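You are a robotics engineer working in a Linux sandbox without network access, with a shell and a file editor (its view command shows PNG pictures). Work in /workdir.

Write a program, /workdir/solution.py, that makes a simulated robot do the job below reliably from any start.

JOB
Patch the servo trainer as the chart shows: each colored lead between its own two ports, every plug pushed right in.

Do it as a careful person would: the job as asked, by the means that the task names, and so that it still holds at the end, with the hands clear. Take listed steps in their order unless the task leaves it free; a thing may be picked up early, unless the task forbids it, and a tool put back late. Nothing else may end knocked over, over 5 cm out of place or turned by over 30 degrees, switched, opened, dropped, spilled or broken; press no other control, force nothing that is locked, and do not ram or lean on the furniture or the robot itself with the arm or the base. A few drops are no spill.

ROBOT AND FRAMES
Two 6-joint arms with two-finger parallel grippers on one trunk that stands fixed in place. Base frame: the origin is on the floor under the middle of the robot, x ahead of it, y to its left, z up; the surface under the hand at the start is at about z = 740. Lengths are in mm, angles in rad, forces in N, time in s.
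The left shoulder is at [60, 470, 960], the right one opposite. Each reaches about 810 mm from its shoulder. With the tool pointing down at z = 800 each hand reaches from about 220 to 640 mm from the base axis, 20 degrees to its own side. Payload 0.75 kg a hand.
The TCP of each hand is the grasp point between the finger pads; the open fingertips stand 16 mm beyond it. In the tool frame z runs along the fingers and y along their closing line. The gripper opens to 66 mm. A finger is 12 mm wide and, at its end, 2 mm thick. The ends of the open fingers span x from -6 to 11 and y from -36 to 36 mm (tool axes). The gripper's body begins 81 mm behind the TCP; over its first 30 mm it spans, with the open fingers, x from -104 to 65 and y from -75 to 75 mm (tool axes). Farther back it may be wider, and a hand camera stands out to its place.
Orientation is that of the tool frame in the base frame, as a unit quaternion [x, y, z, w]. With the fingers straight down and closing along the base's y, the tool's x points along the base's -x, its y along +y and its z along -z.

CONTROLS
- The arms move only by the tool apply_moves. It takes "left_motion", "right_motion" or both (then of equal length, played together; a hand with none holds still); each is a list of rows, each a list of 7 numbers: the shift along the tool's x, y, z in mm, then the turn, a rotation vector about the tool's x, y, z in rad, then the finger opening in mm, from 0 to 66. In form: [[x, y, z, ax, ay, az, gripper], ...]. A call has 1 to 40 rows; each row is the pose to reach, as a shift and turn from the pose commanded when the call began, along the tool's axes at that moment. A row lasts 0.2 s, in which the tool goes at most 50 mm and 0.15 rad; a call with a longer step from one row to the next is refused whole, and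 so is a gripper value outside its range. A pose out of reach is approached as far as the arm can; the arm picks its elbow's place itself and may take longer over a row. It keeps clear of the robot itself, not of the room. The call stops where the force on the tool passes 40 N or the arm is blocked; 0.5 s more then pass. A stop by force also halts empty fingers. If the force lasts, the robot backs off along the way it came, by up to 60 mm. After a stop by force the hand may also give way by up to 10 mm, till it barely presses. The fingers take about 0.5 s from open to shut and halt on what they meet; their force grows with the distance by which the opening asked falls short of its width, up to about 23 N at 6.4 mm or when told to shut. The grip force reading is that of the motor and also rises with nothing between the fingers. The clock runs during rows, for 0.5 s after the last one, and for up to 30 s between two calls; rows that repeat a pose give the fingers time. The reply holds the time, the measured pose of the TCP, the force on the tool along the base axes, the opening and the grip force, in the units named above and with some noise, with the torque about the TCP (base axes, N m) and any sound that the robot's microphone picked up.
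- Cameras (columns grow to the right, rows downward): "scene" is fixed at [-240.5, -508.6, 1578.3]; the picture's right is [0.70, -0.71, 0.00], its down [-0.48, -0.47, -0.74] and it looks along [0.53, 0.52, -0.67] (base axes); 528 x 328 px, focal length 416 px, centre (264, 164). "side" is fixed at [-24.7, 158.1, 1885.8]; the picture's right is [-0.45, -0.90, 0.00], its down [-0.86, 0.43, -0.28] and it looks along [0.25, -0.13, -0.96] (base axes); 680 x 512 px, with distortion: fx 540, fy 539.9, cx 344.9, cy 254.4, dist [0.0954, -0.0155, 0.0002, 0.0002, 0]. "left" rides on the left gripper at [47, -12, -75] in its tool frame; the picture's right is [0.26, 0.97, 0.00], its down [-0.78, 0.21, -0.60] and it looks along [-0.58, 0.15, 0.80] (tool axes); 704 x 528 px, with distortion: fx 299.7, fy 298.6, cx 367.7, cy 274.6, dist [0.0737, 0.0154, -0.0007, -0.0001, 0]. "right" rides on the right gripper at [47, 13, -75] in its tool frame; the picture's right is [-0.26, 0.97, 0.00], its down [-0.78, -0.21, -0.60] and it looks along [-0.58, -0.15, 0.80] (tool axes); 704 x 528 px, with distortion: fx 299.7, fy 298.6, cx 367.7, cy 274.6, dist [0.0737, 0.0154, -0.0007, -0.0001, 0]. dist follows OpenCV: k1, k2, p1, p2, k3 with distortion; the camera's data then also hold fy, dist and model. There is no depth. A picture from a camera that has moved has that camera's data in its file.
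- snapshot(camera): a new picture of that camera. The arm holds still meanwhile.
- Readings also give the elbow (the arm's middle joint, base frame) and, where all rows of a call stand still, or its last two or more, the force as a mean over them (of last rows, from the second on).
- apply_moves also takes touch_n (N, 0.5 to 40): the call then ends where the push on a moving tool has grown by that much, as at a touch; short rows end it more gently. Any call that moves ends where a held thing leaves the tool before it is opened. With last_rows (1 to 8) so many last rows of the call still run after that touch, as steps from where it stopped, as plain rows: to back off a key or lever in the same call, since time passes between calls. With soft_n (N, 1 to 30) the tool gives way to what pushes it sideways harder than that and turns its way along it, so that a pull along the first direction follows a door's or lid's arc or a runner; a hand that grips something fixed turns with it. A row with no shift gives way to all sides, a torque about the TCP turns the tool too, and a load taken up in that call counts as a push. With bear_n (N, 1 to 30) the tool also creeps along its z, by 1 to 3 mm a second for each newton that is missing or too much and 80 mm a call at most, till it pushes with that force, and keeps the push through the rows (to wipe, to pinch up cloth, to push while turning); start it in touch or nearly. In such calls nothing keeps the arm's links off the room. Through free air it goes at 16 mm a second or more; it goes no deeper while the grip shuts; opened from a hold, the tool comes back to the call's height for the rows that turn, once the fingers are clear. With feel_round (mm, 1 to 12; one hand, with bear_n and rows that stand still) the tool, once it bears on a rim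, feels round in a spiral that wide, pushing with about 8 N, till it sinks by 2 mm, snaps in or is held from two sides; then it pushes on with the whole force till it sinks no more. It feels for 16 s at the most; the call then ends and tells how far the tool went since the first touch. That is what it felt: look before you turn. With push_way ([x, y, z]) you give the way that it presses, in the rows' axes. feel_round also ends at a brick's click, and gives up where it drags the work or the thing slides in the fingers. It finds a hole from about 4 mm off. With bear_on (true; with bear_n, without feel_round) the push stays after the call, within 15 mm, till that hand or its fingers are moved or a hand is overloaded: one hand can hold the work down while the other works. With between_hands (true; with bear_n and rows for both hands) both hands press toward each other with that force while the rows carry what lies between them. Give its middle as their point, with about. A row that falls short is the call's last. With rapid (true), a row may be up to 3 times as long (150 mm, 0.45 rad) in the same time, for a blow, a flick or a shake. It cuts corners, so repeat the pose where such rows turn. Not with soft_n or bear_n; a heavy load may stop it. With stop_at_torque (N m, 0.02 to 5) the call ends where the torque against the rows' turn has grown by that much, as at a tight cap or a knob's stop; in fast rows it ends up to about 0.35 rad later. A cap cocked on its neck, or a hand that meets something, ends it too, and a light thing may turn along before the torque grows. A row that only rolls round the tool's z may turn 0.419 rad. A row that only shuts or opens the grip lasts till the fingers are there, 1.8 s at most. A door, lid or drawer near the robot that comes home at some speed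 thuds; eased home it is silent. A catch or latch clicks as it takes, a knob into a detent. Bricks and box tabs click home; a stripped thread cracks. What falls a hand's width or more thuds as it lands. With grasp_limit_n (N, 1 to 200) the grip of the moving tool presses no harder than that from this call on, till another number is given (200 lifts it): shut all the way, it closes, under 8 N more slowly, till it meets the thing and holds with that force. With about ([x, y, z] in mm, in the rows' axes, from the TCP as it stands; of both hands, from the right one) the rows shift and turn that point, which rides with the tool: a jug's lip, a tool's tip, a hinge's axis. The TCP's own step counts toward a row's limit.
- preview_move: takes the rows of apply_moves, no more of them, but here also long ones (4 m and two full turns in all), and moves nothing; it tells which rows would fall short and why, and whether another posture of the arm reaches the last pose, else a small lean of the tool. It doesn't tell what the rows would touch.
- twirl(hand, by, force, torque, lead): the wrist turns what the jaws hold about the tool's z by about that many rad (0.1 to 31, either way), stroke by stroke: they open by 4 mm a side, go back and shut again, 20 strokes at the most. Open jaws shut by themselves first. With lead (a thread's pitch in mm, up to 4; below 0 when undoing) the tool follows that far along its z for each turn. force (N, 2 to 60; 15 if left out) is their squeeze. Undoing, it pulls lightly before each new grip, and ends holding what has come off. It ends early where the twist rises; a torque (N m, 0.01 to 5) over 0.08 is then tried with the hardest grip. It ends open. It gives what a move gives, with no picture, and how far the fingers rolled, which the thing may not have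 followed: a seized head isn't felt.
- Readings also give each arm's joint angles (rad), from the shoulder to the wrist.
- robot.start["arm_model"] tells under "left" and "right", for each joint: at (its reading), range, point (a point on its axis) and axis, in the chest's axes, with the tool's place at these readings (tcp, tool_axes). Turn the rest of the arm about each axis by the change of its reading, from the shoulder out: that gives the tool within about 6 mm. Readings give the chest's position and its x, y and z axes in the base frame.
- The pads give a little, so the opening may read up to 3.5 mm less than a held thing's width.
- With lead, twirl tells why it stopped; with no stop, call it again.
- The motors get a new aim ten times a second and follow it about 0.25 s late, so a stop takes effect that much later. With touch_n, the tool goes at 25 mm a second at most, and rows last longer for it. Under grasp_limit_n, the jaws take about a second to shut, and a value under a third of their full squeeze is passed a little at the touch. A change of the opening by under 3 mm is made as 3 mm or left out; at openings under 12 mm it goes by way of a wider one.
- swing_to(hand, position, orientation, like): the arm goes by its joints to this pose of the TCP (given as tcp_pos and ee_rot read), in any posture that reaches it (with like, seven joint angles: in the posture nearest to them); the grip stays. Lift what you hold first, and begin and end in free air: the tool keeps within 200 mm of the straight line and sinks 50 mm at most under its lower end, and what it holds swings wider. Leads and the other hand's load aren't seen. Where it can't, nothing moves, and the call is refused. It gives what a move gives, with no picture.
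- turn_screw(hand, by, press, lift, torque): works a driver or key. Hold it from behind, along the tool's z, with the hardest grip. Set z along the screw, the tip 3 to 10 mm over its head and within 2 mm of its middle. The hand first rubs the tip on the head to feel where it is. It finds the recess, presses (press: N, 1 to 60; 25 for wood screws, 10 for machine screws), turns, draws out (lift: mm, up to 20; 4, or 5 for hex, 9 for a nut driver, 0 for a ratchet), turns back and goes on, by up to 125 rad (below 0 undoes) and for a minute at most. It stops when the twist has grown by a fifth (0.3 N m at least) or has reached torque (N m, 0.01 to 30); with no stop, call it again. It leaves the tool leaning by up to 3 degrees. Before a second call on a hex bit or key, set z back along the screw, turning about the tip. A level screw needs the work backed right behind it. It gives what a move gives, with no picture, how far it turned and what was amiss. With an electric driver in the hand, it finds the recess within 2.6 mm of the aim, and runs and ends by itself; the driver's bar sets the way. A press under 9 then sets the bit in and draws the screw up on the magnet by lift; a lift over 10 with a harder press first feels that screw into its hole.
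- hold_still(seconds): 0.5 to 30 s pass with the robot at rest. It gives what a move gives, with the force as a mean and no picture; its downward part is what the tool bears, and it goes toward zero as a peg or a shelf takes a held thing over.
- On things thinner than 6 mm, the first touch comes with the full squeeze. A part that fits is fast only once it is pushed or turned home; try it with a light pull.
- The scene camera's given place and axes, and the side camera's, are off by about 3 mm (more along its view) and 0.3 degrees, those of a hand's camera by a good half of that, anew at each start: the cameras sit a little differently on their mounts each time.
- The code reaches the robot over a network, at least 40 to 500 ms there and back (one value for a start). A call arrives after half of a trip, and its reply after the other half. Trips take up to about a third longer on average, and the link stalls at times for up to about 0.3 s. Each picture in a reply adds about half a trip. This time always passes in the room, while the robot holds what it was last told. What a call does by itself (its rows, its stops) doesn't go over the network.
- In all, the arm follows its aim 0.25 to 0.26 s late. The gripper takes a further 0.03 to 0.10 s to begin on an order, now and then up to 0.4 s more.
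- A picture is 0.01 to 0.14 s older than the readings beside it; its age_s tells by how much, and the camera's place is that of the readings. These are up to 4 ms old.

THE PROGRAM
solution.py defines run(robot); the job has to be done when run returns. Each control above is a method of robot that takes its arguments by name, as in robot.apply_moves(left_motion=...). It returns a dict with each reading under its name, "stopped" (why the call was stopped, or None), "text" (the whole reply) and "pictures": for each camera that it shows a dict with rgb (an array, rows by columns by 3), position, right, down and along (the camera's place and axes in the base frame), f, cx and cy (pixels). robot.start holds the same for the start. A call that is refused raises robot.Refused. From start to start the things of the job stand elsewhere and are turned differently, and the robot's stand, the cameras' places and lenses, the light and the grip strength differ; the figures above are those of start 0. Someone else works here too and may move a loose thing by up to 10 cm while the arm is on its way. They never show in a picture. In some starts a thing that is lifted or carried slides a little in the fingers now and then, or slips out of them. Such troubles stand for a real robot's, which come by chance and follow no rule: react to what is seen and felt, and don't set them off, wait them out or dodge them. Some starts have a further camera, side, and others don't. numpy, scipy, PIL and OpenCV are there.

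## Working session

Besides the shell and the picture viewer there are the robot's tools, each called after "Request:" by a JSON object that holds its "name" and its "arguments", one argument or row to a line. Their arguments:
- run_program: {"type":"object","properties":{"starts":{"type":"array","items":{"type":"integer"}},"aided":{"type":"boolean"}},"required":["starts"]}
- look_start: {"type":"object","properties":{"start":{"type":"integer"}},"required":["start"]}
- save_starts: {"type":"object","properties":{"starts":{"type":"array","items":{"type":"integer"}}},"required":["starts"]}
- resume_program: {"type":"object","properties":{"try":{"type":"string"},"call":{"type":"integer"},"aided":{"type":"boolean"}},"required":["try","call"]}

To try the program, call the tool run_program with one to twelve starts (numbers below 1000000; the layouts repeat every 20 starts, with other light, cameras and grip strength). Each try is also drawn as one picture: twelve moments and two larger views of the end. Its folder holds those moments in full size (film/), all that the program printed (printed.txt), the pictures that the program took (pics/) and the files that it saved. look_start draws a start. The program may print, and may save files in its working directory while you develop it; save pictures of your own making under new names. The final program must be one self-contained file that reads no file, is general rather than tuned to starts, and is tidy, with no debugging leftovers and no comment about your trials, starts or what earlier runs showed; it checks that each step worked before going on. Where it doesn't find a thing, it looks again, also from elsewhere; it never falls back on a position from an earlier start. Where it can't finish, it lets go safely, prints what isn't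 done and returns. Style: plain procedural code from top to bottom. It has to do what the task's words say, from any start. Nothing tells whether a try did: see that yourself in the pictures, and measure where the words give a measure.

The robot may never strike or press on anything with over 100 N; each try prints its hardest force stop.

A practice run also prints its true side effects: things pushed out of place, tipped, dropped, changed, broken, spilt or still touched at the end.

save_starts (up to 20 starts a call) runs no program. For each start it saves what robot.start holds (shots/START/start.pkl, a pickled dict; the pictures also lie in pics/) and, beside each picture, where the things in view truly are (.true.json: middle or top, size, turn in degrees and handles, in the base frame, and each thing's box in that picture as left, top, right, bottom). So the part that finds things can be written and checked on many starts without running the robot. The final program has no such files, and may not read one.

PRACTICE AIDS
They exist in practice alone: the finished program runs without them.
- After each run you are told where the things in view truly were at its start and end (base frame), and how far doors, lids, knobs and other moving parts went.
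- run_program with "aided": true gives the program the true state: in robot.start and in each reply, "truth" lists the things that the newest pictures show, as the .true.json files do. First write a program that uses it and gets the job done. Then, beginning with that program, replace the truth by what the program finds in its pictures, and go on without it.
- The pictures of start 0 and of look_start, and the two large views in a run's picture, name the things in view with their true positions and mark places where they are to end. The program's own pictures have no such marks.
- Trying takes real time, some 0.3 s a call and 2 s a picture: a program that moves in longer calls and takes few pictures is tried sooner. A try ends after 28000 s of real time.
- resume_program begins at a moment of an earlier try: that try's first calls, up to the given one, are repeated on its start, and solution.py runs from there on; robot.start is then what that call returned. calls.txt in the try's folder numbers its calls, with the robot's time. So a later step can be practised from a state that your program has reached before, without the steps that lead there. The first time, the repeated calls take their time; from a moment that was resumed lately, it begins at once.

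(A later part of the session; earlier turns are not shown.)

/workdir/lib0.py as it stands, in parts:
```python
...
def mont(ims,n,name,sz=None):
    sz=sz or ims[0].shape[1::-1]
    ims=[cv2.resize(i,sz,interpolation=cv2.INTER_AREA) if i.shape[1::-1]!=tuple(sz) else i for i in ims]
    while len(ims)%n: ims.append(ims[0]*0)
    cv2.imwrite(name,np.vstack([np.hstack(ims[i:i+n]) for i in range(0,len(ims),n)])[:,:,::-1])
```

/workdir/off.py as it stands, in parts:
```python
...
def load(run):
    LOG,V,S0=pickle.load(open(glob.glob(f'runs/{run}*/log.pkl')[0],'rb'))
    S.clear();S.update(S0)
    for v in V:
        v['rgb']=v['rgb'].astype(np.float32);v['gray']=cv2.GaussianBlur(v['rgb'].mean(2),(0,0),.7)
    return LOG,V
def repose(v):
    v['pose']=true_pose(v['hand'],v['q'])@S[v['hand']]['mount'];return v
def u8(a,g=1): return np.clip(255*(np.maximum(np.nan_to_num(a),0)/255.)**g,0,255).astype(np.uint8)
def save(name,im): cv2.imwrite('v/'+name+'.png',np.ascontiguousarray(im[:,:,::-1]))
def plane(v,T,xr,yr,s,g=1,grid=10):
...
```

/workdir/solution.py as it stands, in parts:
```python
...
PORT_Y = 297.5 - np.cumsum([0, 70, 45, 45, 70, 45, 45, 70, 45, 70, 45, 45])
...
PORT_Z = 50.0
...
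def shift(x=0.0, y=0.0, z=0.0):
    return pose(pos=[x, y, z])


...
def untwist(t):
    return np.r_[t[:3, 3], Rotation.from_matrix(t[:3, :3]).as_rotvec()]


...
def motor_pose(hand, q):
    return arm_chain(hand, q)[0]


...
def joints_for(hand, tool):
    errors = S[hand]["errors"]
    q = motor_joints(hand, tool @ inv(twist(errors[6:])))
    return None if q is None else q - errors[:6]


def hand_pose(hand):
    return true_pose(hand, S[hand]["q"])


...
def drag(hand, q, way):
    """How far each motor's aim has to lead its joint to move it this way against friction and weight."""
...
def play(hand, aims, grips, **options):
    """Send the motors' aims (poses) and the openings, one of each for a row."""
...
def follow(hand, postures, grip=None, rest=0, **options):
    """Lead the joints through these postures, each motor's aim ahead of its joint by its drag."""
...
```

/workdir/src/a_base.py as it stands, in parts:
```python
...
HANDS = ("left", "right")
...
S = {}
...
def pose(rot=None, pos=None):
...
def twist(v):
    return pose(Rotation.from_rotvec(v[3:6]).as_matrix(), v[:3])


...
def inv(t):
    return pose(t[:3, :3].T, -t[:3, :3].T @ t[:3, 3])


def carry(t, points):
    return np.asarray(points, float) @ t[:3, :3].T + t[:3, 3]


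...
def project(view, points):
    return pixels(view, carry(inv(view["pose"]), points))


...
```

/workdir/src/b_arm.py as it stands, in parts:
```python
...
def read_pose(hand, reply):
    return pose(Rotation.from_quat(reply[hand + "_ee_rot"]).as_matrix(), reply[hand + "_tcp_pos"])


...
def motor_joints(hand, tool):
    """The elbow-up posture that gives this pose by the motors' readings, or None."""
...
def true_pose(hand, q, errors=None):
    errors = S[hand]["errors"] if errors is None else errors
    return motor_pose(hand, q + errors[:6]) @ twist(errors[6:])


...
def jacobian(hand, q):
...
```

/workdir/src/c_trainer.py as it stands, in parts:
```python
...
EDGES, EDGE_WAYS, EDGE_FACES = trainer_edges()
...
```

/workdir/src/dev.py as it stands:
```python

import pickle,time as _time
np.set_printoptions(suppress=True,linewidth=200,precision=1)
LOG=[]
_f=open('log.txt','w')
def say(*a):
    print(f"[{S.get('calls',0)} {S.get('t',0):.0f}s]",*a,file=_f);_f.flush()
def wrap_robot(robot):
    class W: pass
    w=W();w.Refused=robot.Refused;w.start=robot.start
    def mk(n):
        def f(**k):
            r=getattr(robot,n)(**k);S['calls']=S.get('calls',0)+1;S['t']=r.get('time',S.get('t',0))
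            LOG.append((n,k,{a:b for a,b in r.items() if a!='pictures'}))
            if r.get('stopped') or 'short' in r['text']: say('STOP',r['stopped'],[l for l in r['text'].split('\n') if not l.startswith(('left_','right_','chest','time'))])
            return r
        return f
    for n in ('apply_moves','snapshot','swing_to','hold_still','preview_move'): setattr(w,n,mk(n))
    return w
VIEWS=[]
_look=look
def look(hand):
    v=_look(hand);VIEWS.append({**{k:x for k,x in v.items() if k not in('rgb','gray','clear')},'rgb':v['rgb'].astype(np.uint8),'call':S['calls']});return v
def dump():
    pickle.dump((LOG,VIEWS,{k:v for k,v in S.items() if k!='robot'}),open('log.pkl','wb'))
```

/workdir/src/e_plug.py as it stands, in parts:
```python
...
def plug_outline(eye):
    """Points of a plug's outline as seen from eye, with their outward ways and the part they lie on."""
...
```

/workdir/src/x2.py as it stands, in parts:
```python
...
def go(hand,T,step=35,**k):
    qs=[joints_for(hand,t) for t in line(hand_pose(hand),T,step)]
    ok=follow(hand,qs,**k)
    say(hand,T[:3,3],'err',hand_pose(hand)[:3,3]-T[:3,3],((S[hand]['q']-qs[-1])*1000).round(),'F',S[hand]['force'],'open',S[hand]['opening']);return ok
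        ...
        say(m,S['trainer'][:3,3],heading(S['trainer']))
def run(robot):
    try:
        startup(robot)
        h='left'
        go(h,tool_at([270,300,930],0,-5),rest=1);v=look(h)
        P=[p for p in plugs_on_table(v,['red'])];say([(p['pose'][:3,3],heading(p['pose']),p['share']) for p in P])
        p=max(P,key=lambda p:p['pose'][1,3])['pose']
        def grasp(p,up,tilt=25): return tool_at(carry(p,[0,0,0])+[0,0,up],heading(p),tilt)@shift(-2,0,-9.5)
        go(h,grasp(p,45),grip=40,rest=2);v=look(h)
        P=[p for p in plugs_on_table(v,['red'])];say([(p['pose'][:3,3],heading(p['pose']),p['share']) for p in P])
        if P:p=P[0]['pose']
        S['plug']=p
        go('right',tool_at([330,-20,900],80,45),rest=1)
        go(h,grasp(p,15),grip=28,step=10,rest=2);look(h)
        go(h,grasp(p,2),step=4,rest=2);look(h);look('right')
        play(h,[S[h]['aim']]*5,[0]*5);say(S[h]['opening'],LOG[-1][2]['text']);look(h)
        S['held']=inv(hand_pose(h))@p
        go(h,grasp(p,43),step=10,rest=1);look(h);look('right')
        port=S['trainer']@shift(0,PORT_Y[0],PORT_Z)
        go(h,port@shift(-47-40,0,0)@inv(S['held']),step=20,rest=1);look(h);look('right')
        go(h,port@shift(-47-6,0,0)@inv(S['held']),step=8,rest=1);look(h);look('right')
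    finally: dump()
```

View /workdir/v/a.png

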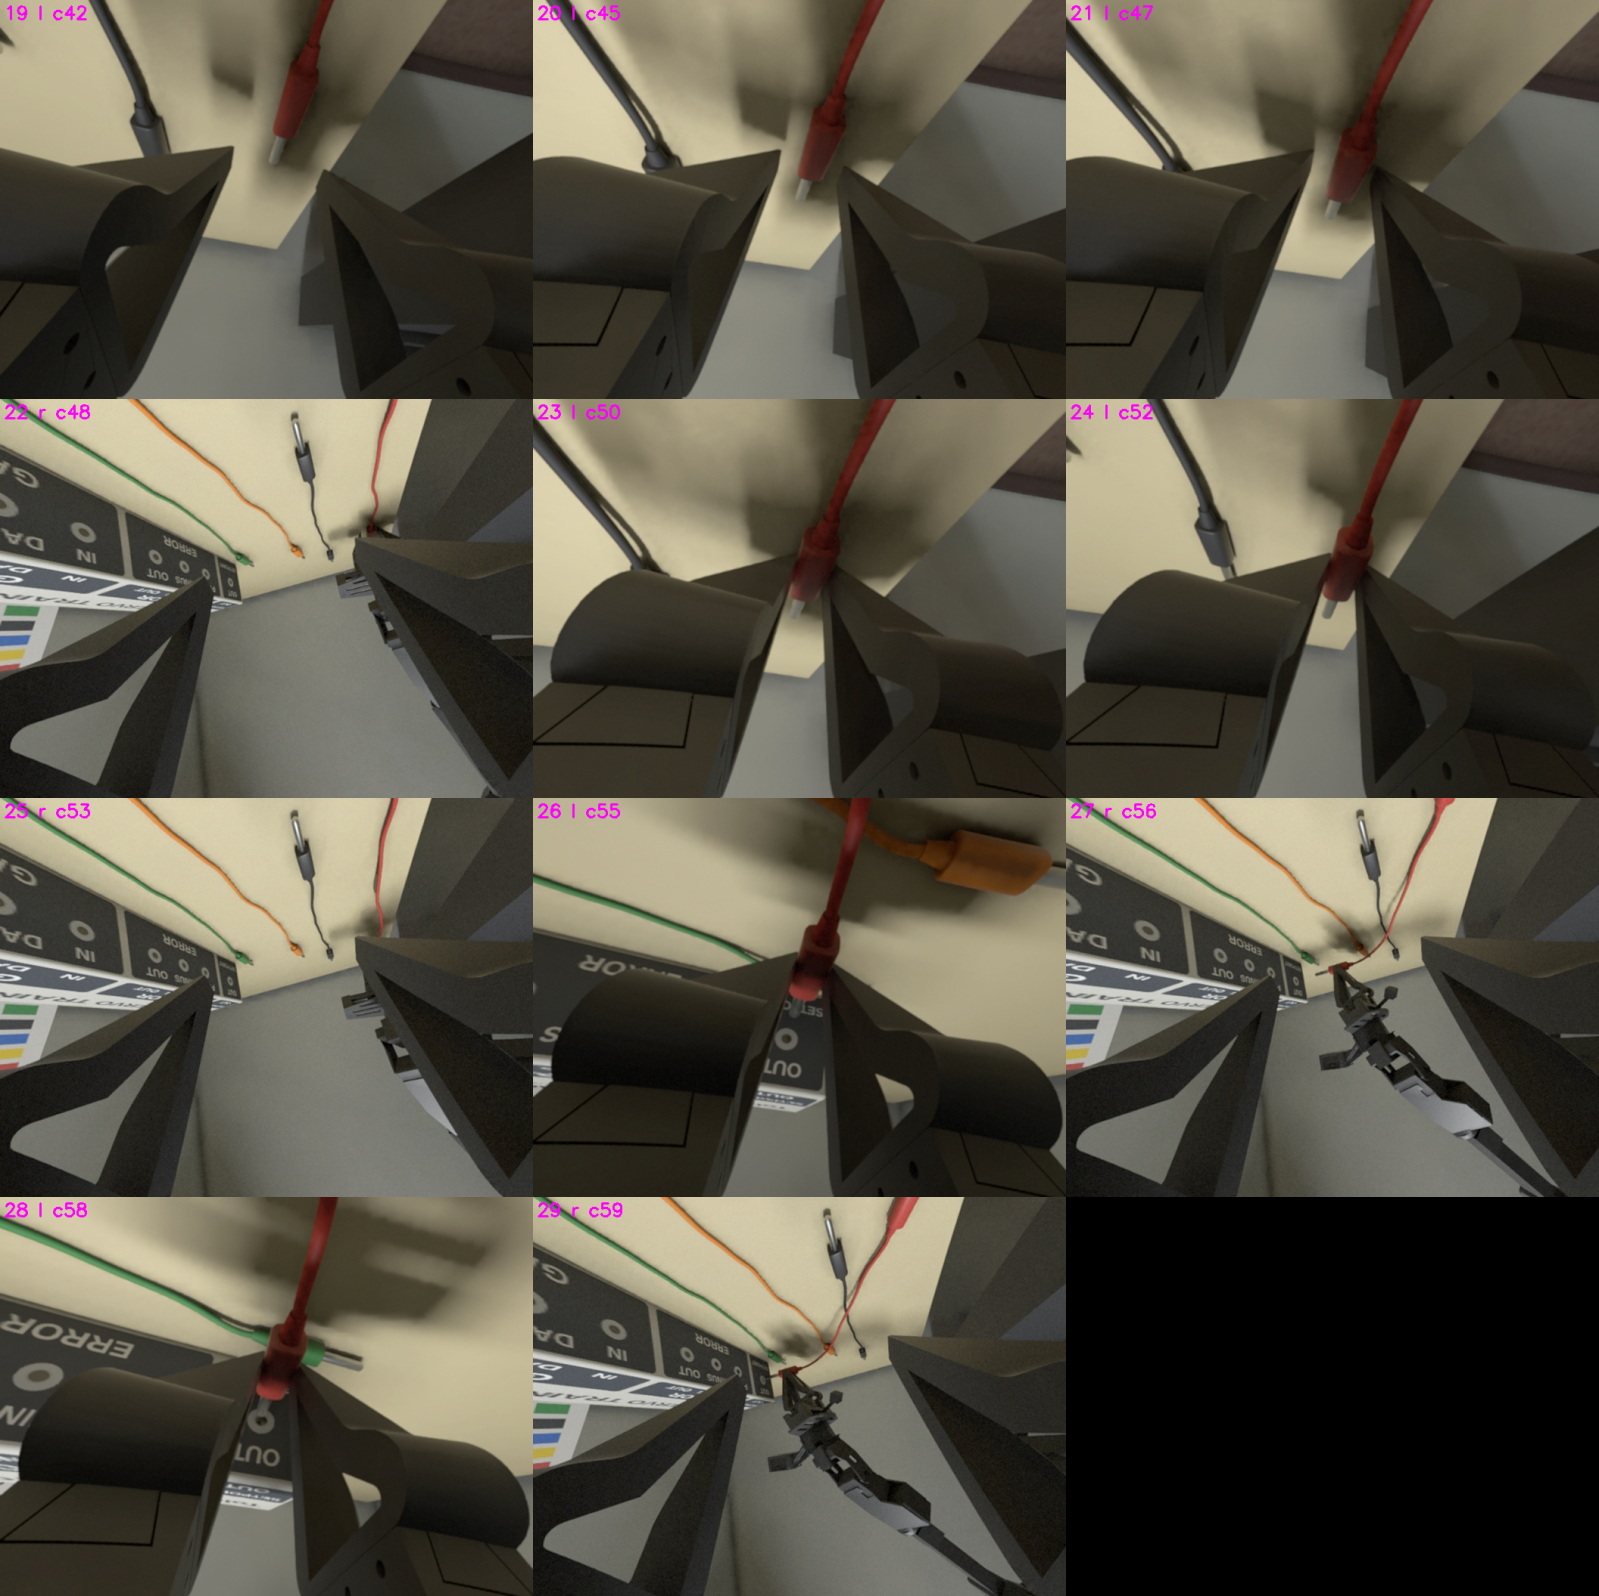

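```bash
cd /workdir && cat > t12.py <<'E'
exec(open('off.py').read())
LOG,V=load('005');print(S['held'],S['left']['errors'],S['left']['mount'][:3,3])
ims=[]
for k in (21,23,24,26,28):
    v=V[k];Z=5;x0,y0=320,130
    im=cv2.resize(u8(v['rgb'],.55)[y0:y0+190,x0:x0+110],None,fx=Z,fy=Z,interpolation=cv2.INTER_CUBIC)
    H=S['held'].copy();H[1,3]=0
    P=true_pose('left',v['q'])@H;pts=plug_outline((inv(P)@v['pose'])[:3,3])[0]
    pts=np.r_[pts,[[47,3*np.cos(a),3*np.sin(a)] for a in np.arange(0,6.28,.4)]]
    for a in (project(v,carry(P,pts))-[x0,y0]+.5)*Z:cv2.circle(im,tuple(a.astype(int)),1,(0,255,255),-1)
    for a in (project(v,carry(S['trainer'],EDGES[:16]))-[x0,y0]+.5)*Z:cv2.circle(im,tuple(a.astype(int)),1,(0,255,0),-1)
    ims.append(im)
save('a',np.hstack(ims[1:]))
E
python t12.py
```

```text
[[-0.91 -0.   -0.4   4.17]
 [-0.    1.   -0.    2.31]
 [ 0.4  -0.   -0.91 11.1 ]
 [ 0.    0.    0.    1.  ]] [-0.01 -0.01  0.    0.02  0.03  0.02  1.22  1.27 -0.07 -0.01 -0.01 -0.02] [ 47.3  -11.41 -76.12]
```

View /workdir/v/a.png

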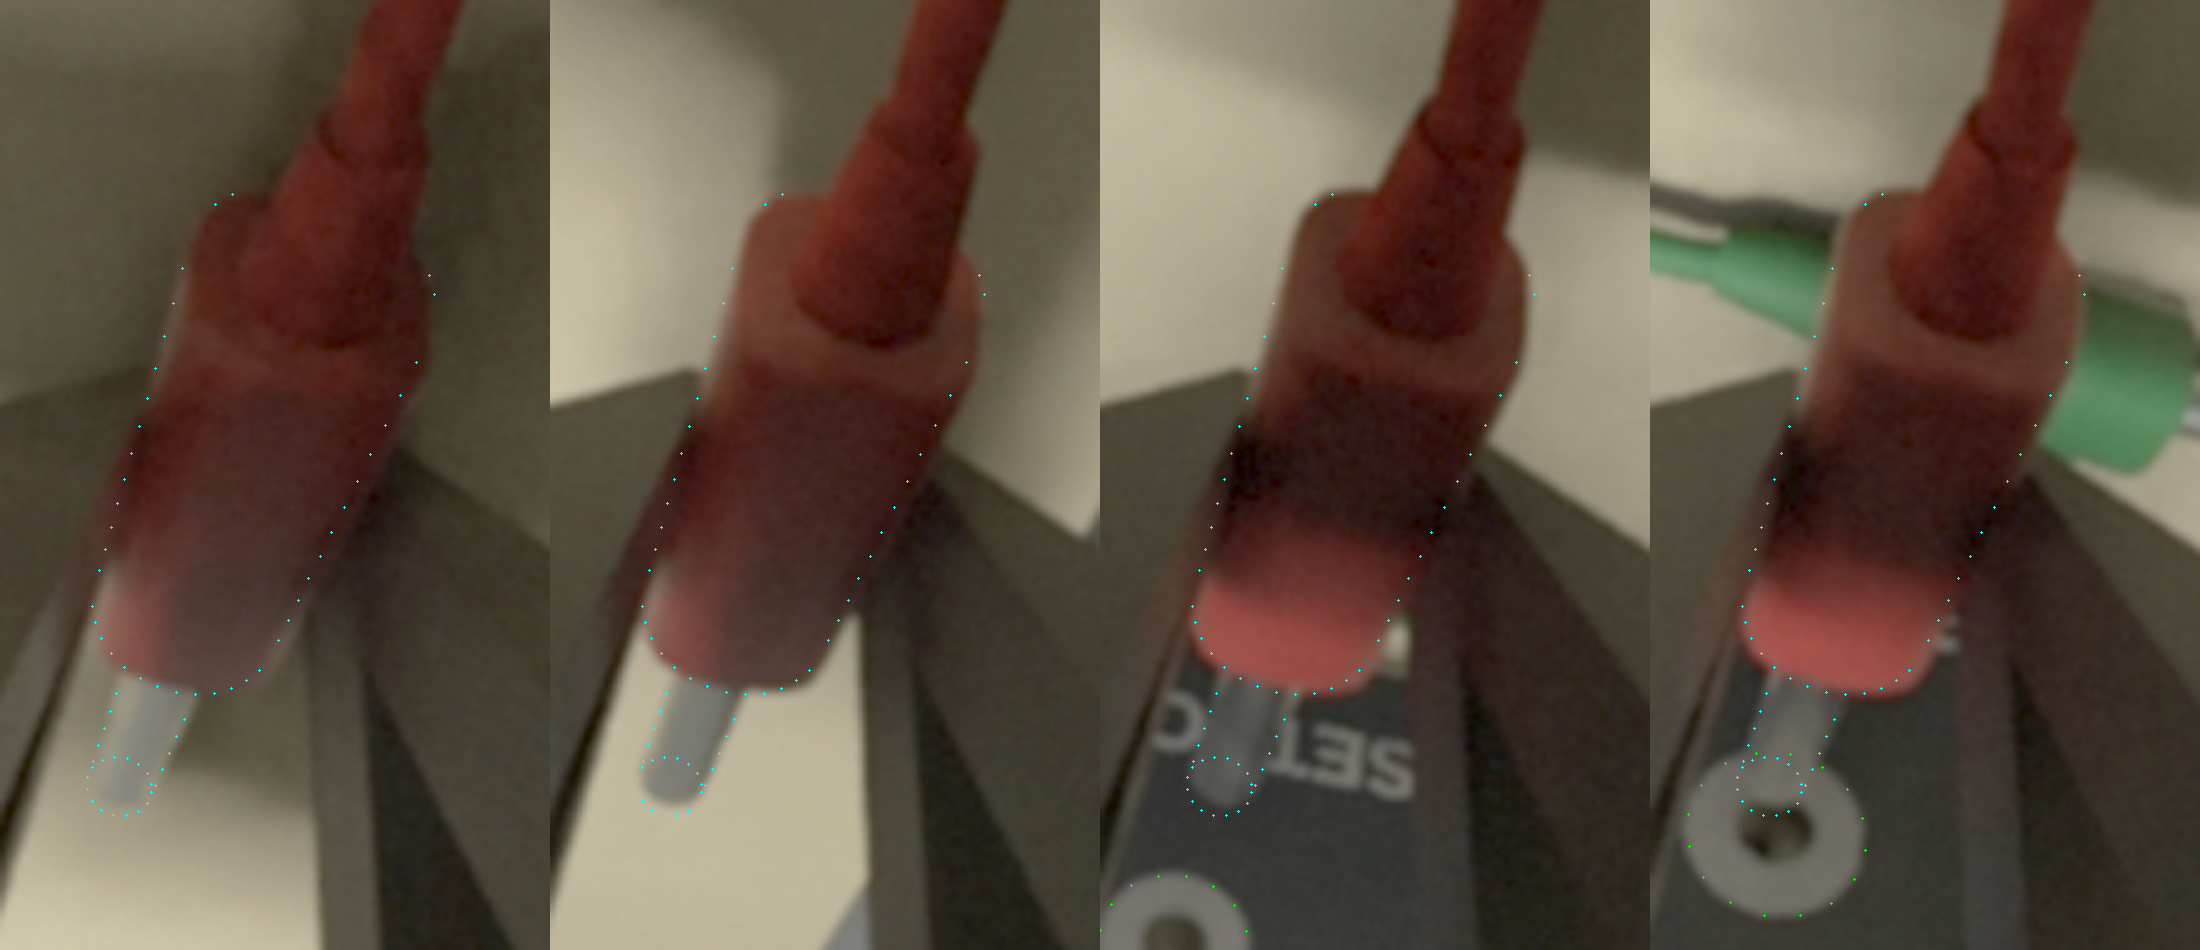

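```bash
cd /workdir && cat >> src/dev.py <<'E'
def resume(robot,path):
    S.update(pickle.load(open('/workdir/runs/'+path+'/log.pkl','rb'))[2]);S['robot']=wrap_robot(robot)
def extra(r): return [l for l in r['text'].split('\n') if not l.startswith(('left_','right_','chest','time','left j','right j'))]
E
python - <<'E'
s=open('/workdir/src/x2.py').read()
open('/workdir/src/xlib.py','w').write(s[:s.index('def run(')])
E
cat > src/x3.py <<'E'
def run(robot):
    try:
        resume(robot,'005_start3');h='left';S['held'][1,3]=0
        port=S['trainer']@shift(0,PORT_Y[0],PORT_Z)
        def rep(d):
            P=inv(port)@hand_pose(h)@S['held'];r=LOG[-1][2]
            say(d,'tip',carry(P,[47,0,0]),'ang',np.degrees(untwist(P)[3:]),'F',S[h]['force'],r[h+'_moment'],'open',S[h]['opening'],extra(r))
        for d in (-9,-5,-2,1,4,8,12,16,20,24,27,30,33,36,39):
            T=port@shift(-47+d,0,0)@inv(S['held'])
            follow(h,[joints_for(h,T)],rest=2);rep(d)
            if d in(-2,4,16,30,39):look(h)
            if S[h]['lost']:break
        look('right')
        play(h,[S[h]['aim']]*4,[26]*4);rep(0);look(h)
        go(h,shift(-30,0,50)@hand_pose(h),step=10,rest=1);look(h);look('right')
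    finally: dump()
E
cat src/[a-e]_*.py src/dev.py src/xlib.py src/x3.py > solution.py; tail -3 runs/005*/calls.txt
```

```text
57 75.6 s apply_moves
58 75.7 s snapshot
59 75.8 s snapshot
```

Request:
{"name": "resume_program", "arguments": {
  "try": "005_start3",
  "call": 59
}}

```text
start 3: the program ran to its end; ended at 99 s after 26 calls; force stops 0; side effects: none; picture: runs/006_start3/film.png
truly, at the start (base frame, mm): red lead middle [257.0, 199.0, 743.0]; red plug middle [262.0, 352.0, 747.0], turned 169.0 degrees; red plug middle [251.0, 46.0, 747.0], turned 7.0 degrees; yellow lead middle [311.0, -271.0, 743.0]; yellow plug middle [314.0, -118.0, 747.0], turned 169.0 degrees; yellow plug middle [309.0, -424.0, 747.0], turned 169.0 degrees; blue lead middle [249.0, -258.0, 743.0]; blue plug middle [256.0, -105.0, 747.0], turned 170.0 degrees; blue plug middle [249.0, -411.0, 747.0], turned 7.0 degrees; black lead middle [340.0, 252.0, 743.0]; black plug middle [343.0, 404.0, 747.0], turned 5.0 degrees; black plug middle [327.0, 99.0, 747.0], turned 169.0 degrees; green lead middle [477.0, 15.0, 743.0]; green plug middle [492.0, 278.0, 747.0], turned 167.0 degrees; green plug middle [465.0, -247.0, 747.0], turned 168.0 degrees; orange lead middle [413.0, -38.0, 743.0]
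truly, at the end (base frame, mm): red lead middle [371.0, 203.0, 762.0]; red plug middle [501.0, 257.0, 787.0], turned -9.0 degrees; red plug middle [271.0, 90.0, 747.0], turned 140.0 degrees; yellow lead middle [311.0, -271.0, 743.0]; yellow plug middle [314.0, -118.0, 747.0], turned 169.0 degrees; yellow plug middle [309.0, -424.0, 747.0], turned 169.0 degrees; blue lead middle [249.0, -258.0, 743.0]; blue plug middle [256.0, -105.0, 747.0], turned 170.0 degrees; blue plug middle [249.0, -411.0, 747.0], turned 7.0 degrees; black lead middle [339.0, 252.0, 743.0]; black plug middle [343.0, 404.0, 747.0], turned 6.0 degrees; black plug middle [327.0, 99.0, 747.0], turned 168.0 degrees; green lead middle [477.0, 15.0, 743.0]; green plug middle [492.0, 278.0, 747.0], turned 167.0 degrees; green plug middle [465.0, -247.0, 747.0], turned 168.0 degrees; orange lead middle [413.0, -38.0, 743.0]
```

```bash
cd /workdir && cat runs/006*/log.txt | cut -c1-220; cat > zs.py <<'E'
exec(open('off.py').read())
LOG,V=load(sys.argv[1]);ks=eval(sys.argv[2])
ims=[]
for k in ks:
    v=V[k];x0,y0=(320,130) if v['hand']=='left' else (300,130)
    im=cv2.resize(u8(v['rgb'],.55)[y0:y0+200,x0:x0+110],None,fx=2.5,fy=2.5,interpolation=cv2.INTER_CUBIC);cv2.putText(im,f"{k%len(V)} c{v['call']}",(5,25),0,.8,(255,0,255),2);ims.append(im)
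mont(ims,min(len(ims),6),'v/a.png')
E
python zs.py 006 '[0,1,2,3,4,6]'
```

```text
[60 77s] -9 tip [-9.6  0.3 -0.1] ang [-0.  -0.1 -0.1] F [ 6.4 -5.  -5.7] [0.07, -0.01, 0.0] open 12.9 []
[61 78s] -5 tip [-5.9  0.4 -1.3] ang [0.3 0.2 0. ] F [-7.5  4.1  1.9] [0.1, 0.02, -0.02] open 12.9 []
[62 80s] -2 tip [-2.1 -1.1 -0.7] ang [-0.1  0.1  0.1] F [-7.9  4.1  2.2] [-0.14, -0.15, -0.09] open 12.9 []
[64 81s] 1 tip [ 0.7  0.3 -1.3] ang [0.2 0.2 0. ] F [-7.8  4.8  1.1] [-0.16, -0.16, -0.12] open 12.9 []
[65 82s] 4 tip [ 3.2 -0.6 -0.7] ang [-0.2  0.3  0. ] F [-11.2   6.    3.7] [-0.08, -0.2, -0.02] open 12.9 []
[67 83s] 8 tip [ 7.6 -0.3 -0.8] ang [ 0.3  0.  -0.3] F [-8.3  4.4  2.3] [-0.2, -0.15, -0.11] open 12.9 []
[68 85s] 12 tip [10.3 -0.5 -0.7] ang [-0.1  0.2  0. ] F [-9.3  3.9  3.6] [0.06, -0.04, -0.04] open 12.9 []
[69 86s] 16 tip [12.9 -0.2 -1.7] ang [0.1 0.4 0.1] F [-12.3   5.3   5.1] [-0.18, -0.17, -0.08] open 12.9 []
[71 87s] 20 tip [17.4 -0.5 -1.4] ang [0.1 0.5 0.1] F [-10.7   5.3   3.2] [-0.17, -0.19, -0.07] open 12.9 []
[72 88s] 24 tip [19.1 -0.5 -2. ] ang [0.  0.5 0.3] F [-20.5   8.5   9.2] [-0.11, -0.15, -0.04] open 12.9 []
[73 90s] 27 tip [19.5 -0.4 -2.5] ang [0.1 0.8 0.3] F [-26.8  11.   12.2] [-0.06, -0.02, -0.05] open 12.9 []
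[74 91s] 30 tip [20.1 -0.4 -3.5] ang [0.2 1.2 0.3] F [-29.1  11.4  13.7] [-0.07, 0.03, -0.03] open 12.9 []
[76 92s] 33 tip [23.1 -0.6 -5.2] ang [ 0.4  1.3 -0. ] F [-28.9  10.6  12.5] [-0.08, 0.05, -0.08] open 12.9 []
[77 93s] 36 tip [24.9 -0.4 -6.1] ang [ 0.5  1.5 -0. ] F [-30.4  10.5  11.9] [-0.07, 0.0, -0.06] open 12.9 []
[78 94s] 39 tip [27.9  0.  -7.3] ang [0.6 1.5 0.2] F [-26.9   9.8  10.8] [-0.05, 0.2, 0.13] open 12.9 []
[81 96s] 0 tip [38.2  0.2 -1.5] ang [ 0.3 -0.2 -0.2] F [-10.4   4.1   3.9] [0.1, 0.02, -0.04] open 26.0 []
[83 98s] left [474.5 260.5 851.2] err [ 0.2  0.7 -0.9] [-3.  2. -0.  7. -1. -5.] F [ 9.2 -4.8 -4.9] open 25.8
```

View /workdir/v/a.png

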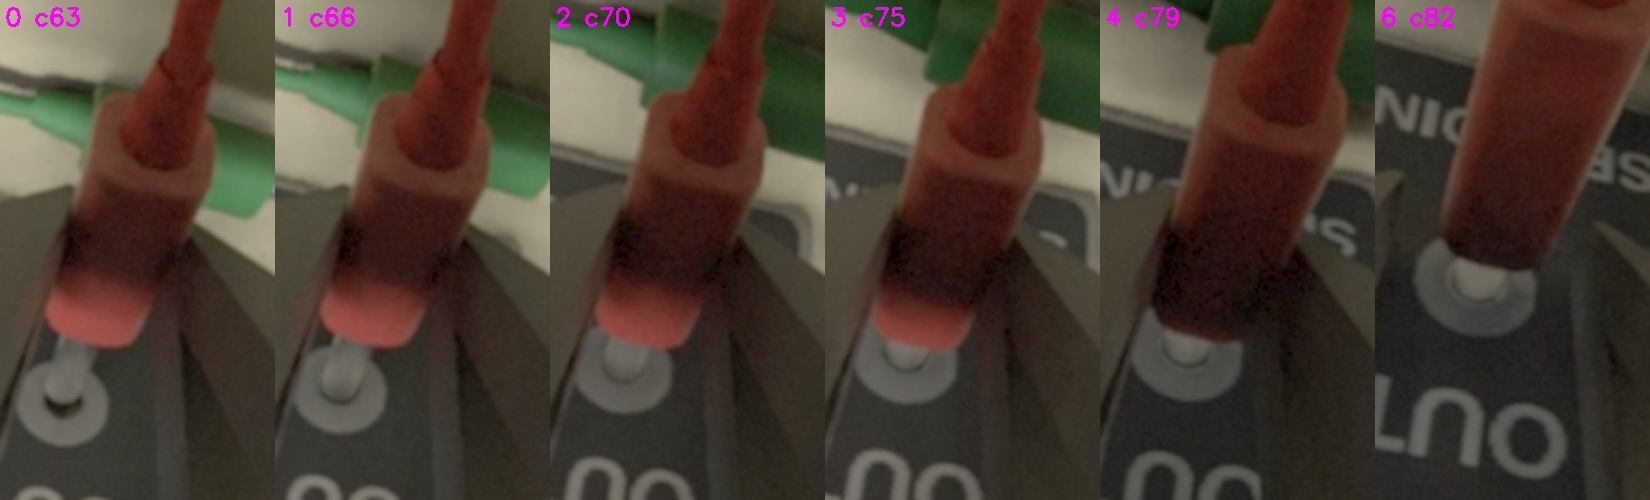

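```bash
cd /workdir && cat > t13.py <<'E'
exec(open('off.py').read())
R=[]
for run,prev in (('005',None),('006','005')):
    if prev: aim={h:S[h]['aim'] for h in HANDS}
    LOG,V=load(run)
    if not prev: aim={}
    for n,k,r in LOG:
        if n=='swing_to': aim[k['hand']]=pose(Rotation.from_quat(k['orientation']).as_matrix(),k['position'])
        if n=='apply_moves':
            for h in HANDS:
                if h+'_motion' in k:
                    aim[h]=aim[h]@twist(np.array(k[h+'_motion'][-1][:6]))
                    q=motor_joints(h,read_pose(h,r));qa=motor_joints(h,aim[h])
                    F=r.get(h+'_mean force',r[h+'_ft_force']);tau=jacobian(h,q).T@np.r_[F,np.array(r[h+'_moment'])*1000]/1000
                    R.append(np.r_[qa-q,tau]);
                    if run=='006':print(((qa-q)*1000).round(),tau,(q*1000).round())
R=np.array(R)
for j in range(6):
    A=np.c_[R[:,j],np.ones(len(R))];c=np.linalg.lstsq(A,R[:,6+j],rcond=None)[0];print(j,c,np.std(A@c-R[:,6+j]),np.std(R[:,6+j]))
E
python t13.py
```

```text
[ -1. -38.  -2.  -1.   0.   2.] [ 0.81  0.84 -2.2  -0.12 -1.31 -0.03] [ 596.  439. 1970. -558.  408. 1003.]
[ -3.  -5. -11.   6.  -0.  -5.] [-0.3   0.45  2.77  0.13  1.35 -0.06] [ 592.  451. 1951. -547.  420.  989.]
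[-2. -5. -9. -1. -4. -2.] [-0.25  0.39  2.89  0.18  1.22 -0.03] [ 587.  457. 1938. -533.  419.  974.]
[-1. -6. -9. -6. -0. -0.] [-0.15  0.28  2.8   0.17  1.16 -0.05] [ 582.  463. 1927. -528.  426.  961.]
[ -1.  -4. -10.  -8.  -5.   6.] [-0.17 -0.2   2.74  0.18  1.29  0.01] [ 578.  466. 1917. -511.  426.  943.]
[ -2.  -5. -11.  -1.   4.  -0.] [ 0.15  0.1   2.7   0.25  1.08 -0.02] [ 573.  475. 1904. -517.  430.  934.]
[ -3.  -2. -15.   0.   5.  -4.] [ 0.13  0.07  2.9   0.18  1.4  -0.06] [ 569.  480. 1892. -501.  433.  923.]
[ -5.  -3. -16.  -1.  -0.  -3.] [ 0.6  -0.35  3.96  0.42  1.75 -0.  ] [ 565.  489. 1878. -490.  443.  908.]
[ -4.  -3. -13.  -5.  -2.   1.] [0.25 0.05 3.65 0.34 1.61 0.  ] [ 560.  497. 1861. -477.  449.  890.]
[ -8.  -0. -21.   3.  -7. -14.] [ 0.73 -0.79  5.52  0.57  2.68  0.01] [ 558.  502. 1853. -476.  451.  890.]
[-10.   3. -26.  -3. -11. -11.] [ 1.2  -1.11  7.64  0.82  3.85 -0.02] [ 557.  505. 1847. -464.  459.  877.]
[-12.   4. -30.  -9. -15.  -7.] [ 1.47 -1.61  8.35  0.95  4.33  0.  ] [ 555.  510. 1839. -451.  467.  863.]
[-12.   0. -29. -17. -14.  -1.] [ 1.8  -0.86  8.99  1.03  4.49 -0.04] [ 551.  520. 1826. -444.  470.  846.]
[-13.   0. -31. -15. -15.  -4.] [ 1.93 -0.21  9.38  1.09  4.56 -0.03] [ 548.  526. 1817. -440.  474.  839.]
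[-13.  -3. -31. -10. -15. -13.] [ 1.73 -0.05  9.05  1.24  4.52  0.14] [ 545.  535. 1804. -439.  479.  838.]
[ -4.  -5. -17.  13.   1. -17.] [ 0.44 -0.17  3.65  0.28  1.9  -0.08] [ 535.  537. 1791. -462.  462.  843.]
[  4. -42.   3.  -3.   5.   2.] [ 0.09  0.92 -2.55 -0.24 -1.77 -0.02] [ 570.  367. 1879. -414.  548.  819.]
0 [-140.07   -0.32] 0.6708700861379037 0.9634877106291083
1 [-35.62  -0.18] 0.6204403535413162 0.7313536821417576
2 [-313.85   -1.19] 1.1676890657050931 2.9615133607527993
3 [-28.4    0.24] 0.3230825015892186 0.37678313891624077
4 [-158.4     1.19] 1.252859212748278 1.614810290479668
5 [ 0.6  -0.02] 0.045790586440159355 0.04596352335105623
```

```bash
cd /workdir && cat > src/x3.py <<'E'
STIFF=np.array([170,230,300,70,210,30.])*1000
def run(robot):
    try:
        resume(robot,'005_start3');h='left';S['held'][1,3]=0;S['held'][2,3]+=.7
        port=S['trainer']@shift(0,PORT_Y[0],PORT_Z)
        def rep(d):
            P=inv(port)@hand_pose(h)@S['held'];r=LOG[-1][2]
            say(d,'tip',carry(P,[47,0,0]),'ang',np.degrees(untwist(P)[3:]),'F',S[h]['force'],r[h+'_moment'],'open',S[h]['opening'],((motor_joints(h,S[h]['aim'])-S[h]['q'])*1000).round(),extra(r));return carry(P,[47,0,0])[0]
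        def at(d):return joints_for(h,port@shift(-47+d,0,0)@inv(S['held']))
        for d in (-9,-5,-2,4,10,16):
            follow(h,[at(d)],rest=1);x=rep(d)
        for F in (4,8,12,16,20,24,28):
            q=at(max(x,16));T=true_pose(h,q);f=port[:3,0]*F;arm=carry(T@S['held'],[0,0,0])-T[:3,3]
            off=jacobian(h,q).T@np.r_[f,np.cross(arm,f)]/STIFF
            aim=motor_pose(h,q+drag(h,q,np.sign(at(25)-at(20)))+off)
            ok=play(h,[aim]*3,[0]*3);x=rep(F);look(h)
            if not ok:break
        follow(h,[S[h]['q']],rest=1);rep(0)
        play(h,[S[h]['aim']]*4,[26]*4);rep(0);look(h)
        go(h,shift(-30,0,50)@hand_pose(h),step=10,rest=1);look(h);look('right')
    finally: dump()
E
cat src/[a-e]_*.py src/dev.py src/xlib.py src/x3.py > solution.py
```

```text
(no output)
```

Request:
{"name": "resume_program", "arguments": {
  "try": "005_start3",
  "call": 59
}}

```text
start 3: the program ran to its end; ended at 96 s after 26 calls; force stops 0; side effects: none; picture: runs/007_start3/film.png
truly, at the start (base frame, mm): red lead middle [257.0, 199.0, 743.0]; red plug middle [262.0, 352.0, 747.0], turned 169.0 degrees; red plug middle [251.0, 46.0, 747.0], turned 7.0 degrees; yellow lead middle [311.0, -271.0, 743.0]; yellow plug middle [314.0, -118.0, 747.0], turned 169.0 degrees; yellow plug middle [309.0, -424.0, 747.0], turned 169.0 degrees; blue lead middle [249.0, -258.0, 743.0]; blue plug middle [256.0, -105.0, 747.0], turned 170.0 degrees; blue plug middle [249.0, -411.0, 747.0], turned 7.0 degrees; black lead middle [340.0, 252.0, 743.0]; black plug middle [343.0, 404.0, 747.0], turned 5.0 degrees; black plug middle [327.0, 99.0, 747.0], turned 169.0 degrees; green lead middle [477.0, 15.0, 743.0]; green plug middle [492.0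, 278.0, 747.0], turned 167.0 degrees; green plug middle [465.0, -247.0, 747.0], turned 168.0 degrees; orange lead middle [413.0, -38.0, 743.0]
truly, at the end (base frame, mm): red lead middle [372.0, 204.0, 762.0]; red plug middle [502.0, 258.0, 787.0], turned -53.0 degrees; red plug middle [273.0, 91.0, 747.0], turned 140.0 degrees; yellow lead middle [311.0, -271.0, 743.0]; yellow plug middle [314.0, -118.0, 747.0], turned 169.0 degrees; yellow plug middle [309.0, -424.0, 747.0], turned 169.0 degrees; blue lead middle [249.0, -258.0, 743.0]; blue plug middle [256.0, -105.0, 747.0], turned 170.0 degrees; blue plug middle [249.0, -411.0, 747.0], turned 7.0 degrees; black lead middle [339.0, 252.0, 743.0]; black plug middle [343.0, 405.0, 747.0], turned 6.0 degrees; black plug middle [327.0, 99.0, 747.0], turned 168.0 degrees; green lead middle [477.0, 15.0, 743.0]; green plug middle [492.0, 278.0, 747.0], turned 167.0 degrees; green plug middle [465.0, -247.0, 747.0], turned 168.0 degrees; orange lead middle [413.0, -38.0, 743.0]
```

```bash
cd /workdir && cat runs/007*/log.txt | cut -c1-220; python zs.py 007 'range(9)'
```

```text
[60 77s] -9 tip [-9.6  0.5 -0.6] ang [ 0.1 -0.1 -0.2] F [ 7.6 -5.9 -4.4] [0.17, 0.09, 0.06] open 12.9 [ -1. -39.  -1.   2.  -0.   1.] []
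[61 78s] -5 tip [-5.8  0.2 -1. ] ang [-0.1  0.4  0.2] F [-7.5  5.   1. ] [-0.14, -0.15, -0.13] open 12.9 [  0.  -4. -11.  -9.   2.   6.] []
[62 79s] -2 tip [-2.4  0.1 -1. ] ang [ 0.1  0.4 -0.4] F [-7.5  5.3  2.3] [-0.21, -0.16, -0.14] open 12.9 [  2.  -4. -10. -20.   3.  21.] []
[63 80s] 4 tip [ 3.2  0.3 -1.2] ang [-0.  0. -0.] F [-8.8  4.5  1.9] [-0.19, -0.13, -0.13] open 12.9 [ -1.  -4. -15.  -0.   9.  -1.] []
[64 81s] 10 tip [ 8.9 -0.2 -0.8] ang [-0.   0.1 -0.1] F [-7.8  3.8  2. ] [-0.17, -0.16, -0.13] open 12.9 [ -2.  -3. -15.   5.   7.  -5.] []
[65 82s] 16 tip [12.7 -0.5 -1.3] ang [-0.   0.3  0.3] F [-12.8   5.6   4.8] [-0.1, -0.22, -0.01] open 12.9 [ -6.  -1. -17.   2.   2. -12.] []
[66 83s] 4 tip [15.3 -0.6 -1.1] ang [ 0.   0.5 -0.1] F [-11.4   4.8   2.3] [-0.14, -0.13, -0.1] open 12.9 [ -6.  -8. -12. -16.  -4.  13.] []
[68 84s] 8 tip [16.6 -0.2 -0.9] ang [ 0.2  0.2 -0. ] F [-10.5   4.3   0.5] [-0.19, 0.07, -0.04] open 12.9 [-12. -13. -13.  -7.  -7.   2.] []
[70 86s] 12 tip [17.8 -0.1 -0.7] ang [ 0.3  0.1 -0.1] F [-14.5   2.9  -1.1] [-0.1, 0.07, -0.16] open 12.9 [-16. -16. -18.  -9.  -8.   2.] []
[72 87s] 16 tip [18.4  0.  -0.7] ang [ 0.3  0.2 -0.1] F [-23.    6.    1.1] [-0.11, -0.08, -0.18] open 12.9 [-21. -17. -23. -17. -11.   6.] []
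[74 88s] 20 tip [18.7  0.  -0.8] ang [ 0.2  0.3 -0.3] F [-26.4   3.6   1.3] [0.07, 0.14, -0.06] open 12.9 [-25. -18. -29. -29. -12.  16.] []
[76 90s] 24 tip [19.3  0.7 -0.6] ang [0.2 0.2 0.1] F [-27.    2.5  -0.3] [-0.06, 0.34, 0.09] open 12.9 [-31. -21. -33. -24. -15.   2.] []
[78 91s] 28 tip [21.   0.5 -0.4] ang [ 0.4 -0.  -0.1] F [-28.7   0.9   1.7] [0.39, 0.45, 0.08] open 12.9 [-37. -25. -36. -19. -16.  -1.] []
[80 92s] 0 tip [20.7 -0.2 -1.2] ang [ 0.3  0.3 -0.3] F [-6.1  2.7  3. ] [-0.16, -0.3, -0.1] open 12.9 [-1. -6. -7. -8.  2. 10.] []
[81 94s] 0 tip [21.1  1.5 -1.4] ang [0.5 0.3 0.1] F [-6.8  5.5  3. ] [-0.24, -0.13, -0.03] open 25.8 [-0. -7. -6.  1. -4. -3.] []
[83 96s] left [457.1 261.5 852.4] err [-0.5  0.6 -0.9] [-2.  0.  2.  6. -2. -5.] F [ 8.5 -5.2 -4.8] open 25.8
```

View /workdir/v/a.png

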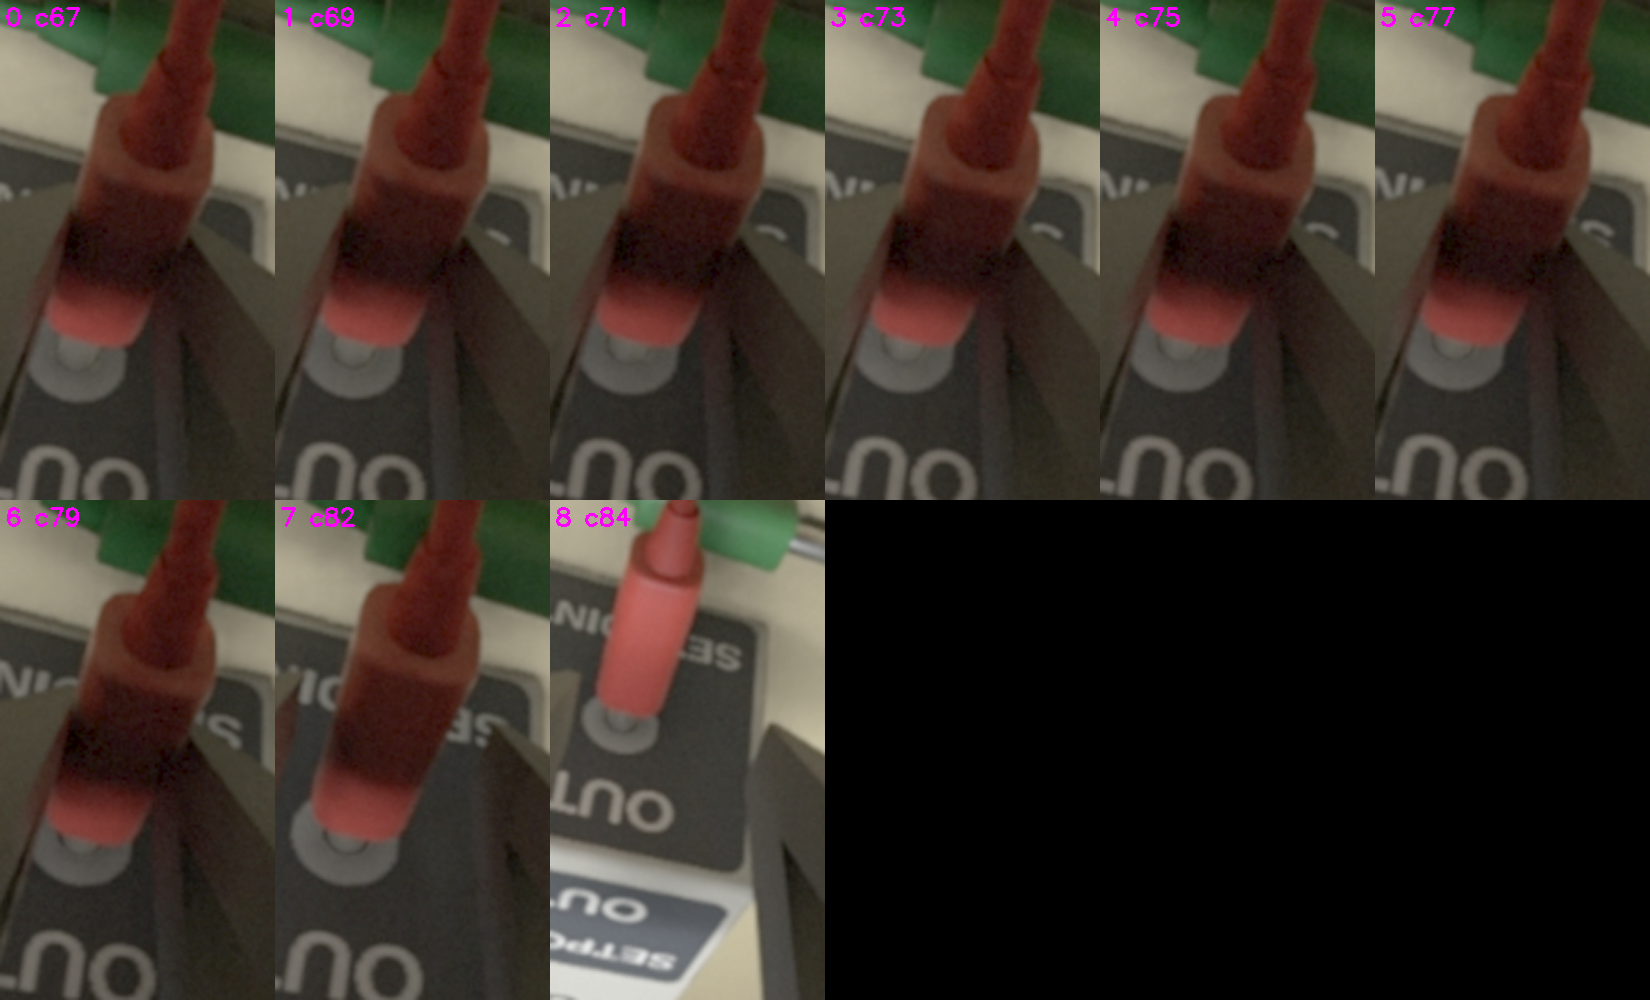

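```bash
cd /workdir && cat > t14.py <<'E'
exec(open('off.py').read())
LOG,V=load('005')
ims=[]
F=S['trainer']@pose(np.array([[0,0,1],[-1,0,0],[0,-1,0.]]))
for k,yr in ((2,(-260,-150)),(3,(-260,-150)),(12,(90,200))):
    repose(V[k]);ims.append(plane(V[k],F,yr,(-95,15),.2,.5,10))
LOG,V7=load('007');ims.append(plane(V7[8],F,(-350,-240),(-95,15),.2,.5,10))
save('a',np.vstack([np.hstack(ims[:2]),np.hstack(ims[2:])]))
E
python t14.py
```

```text
(no output)
```

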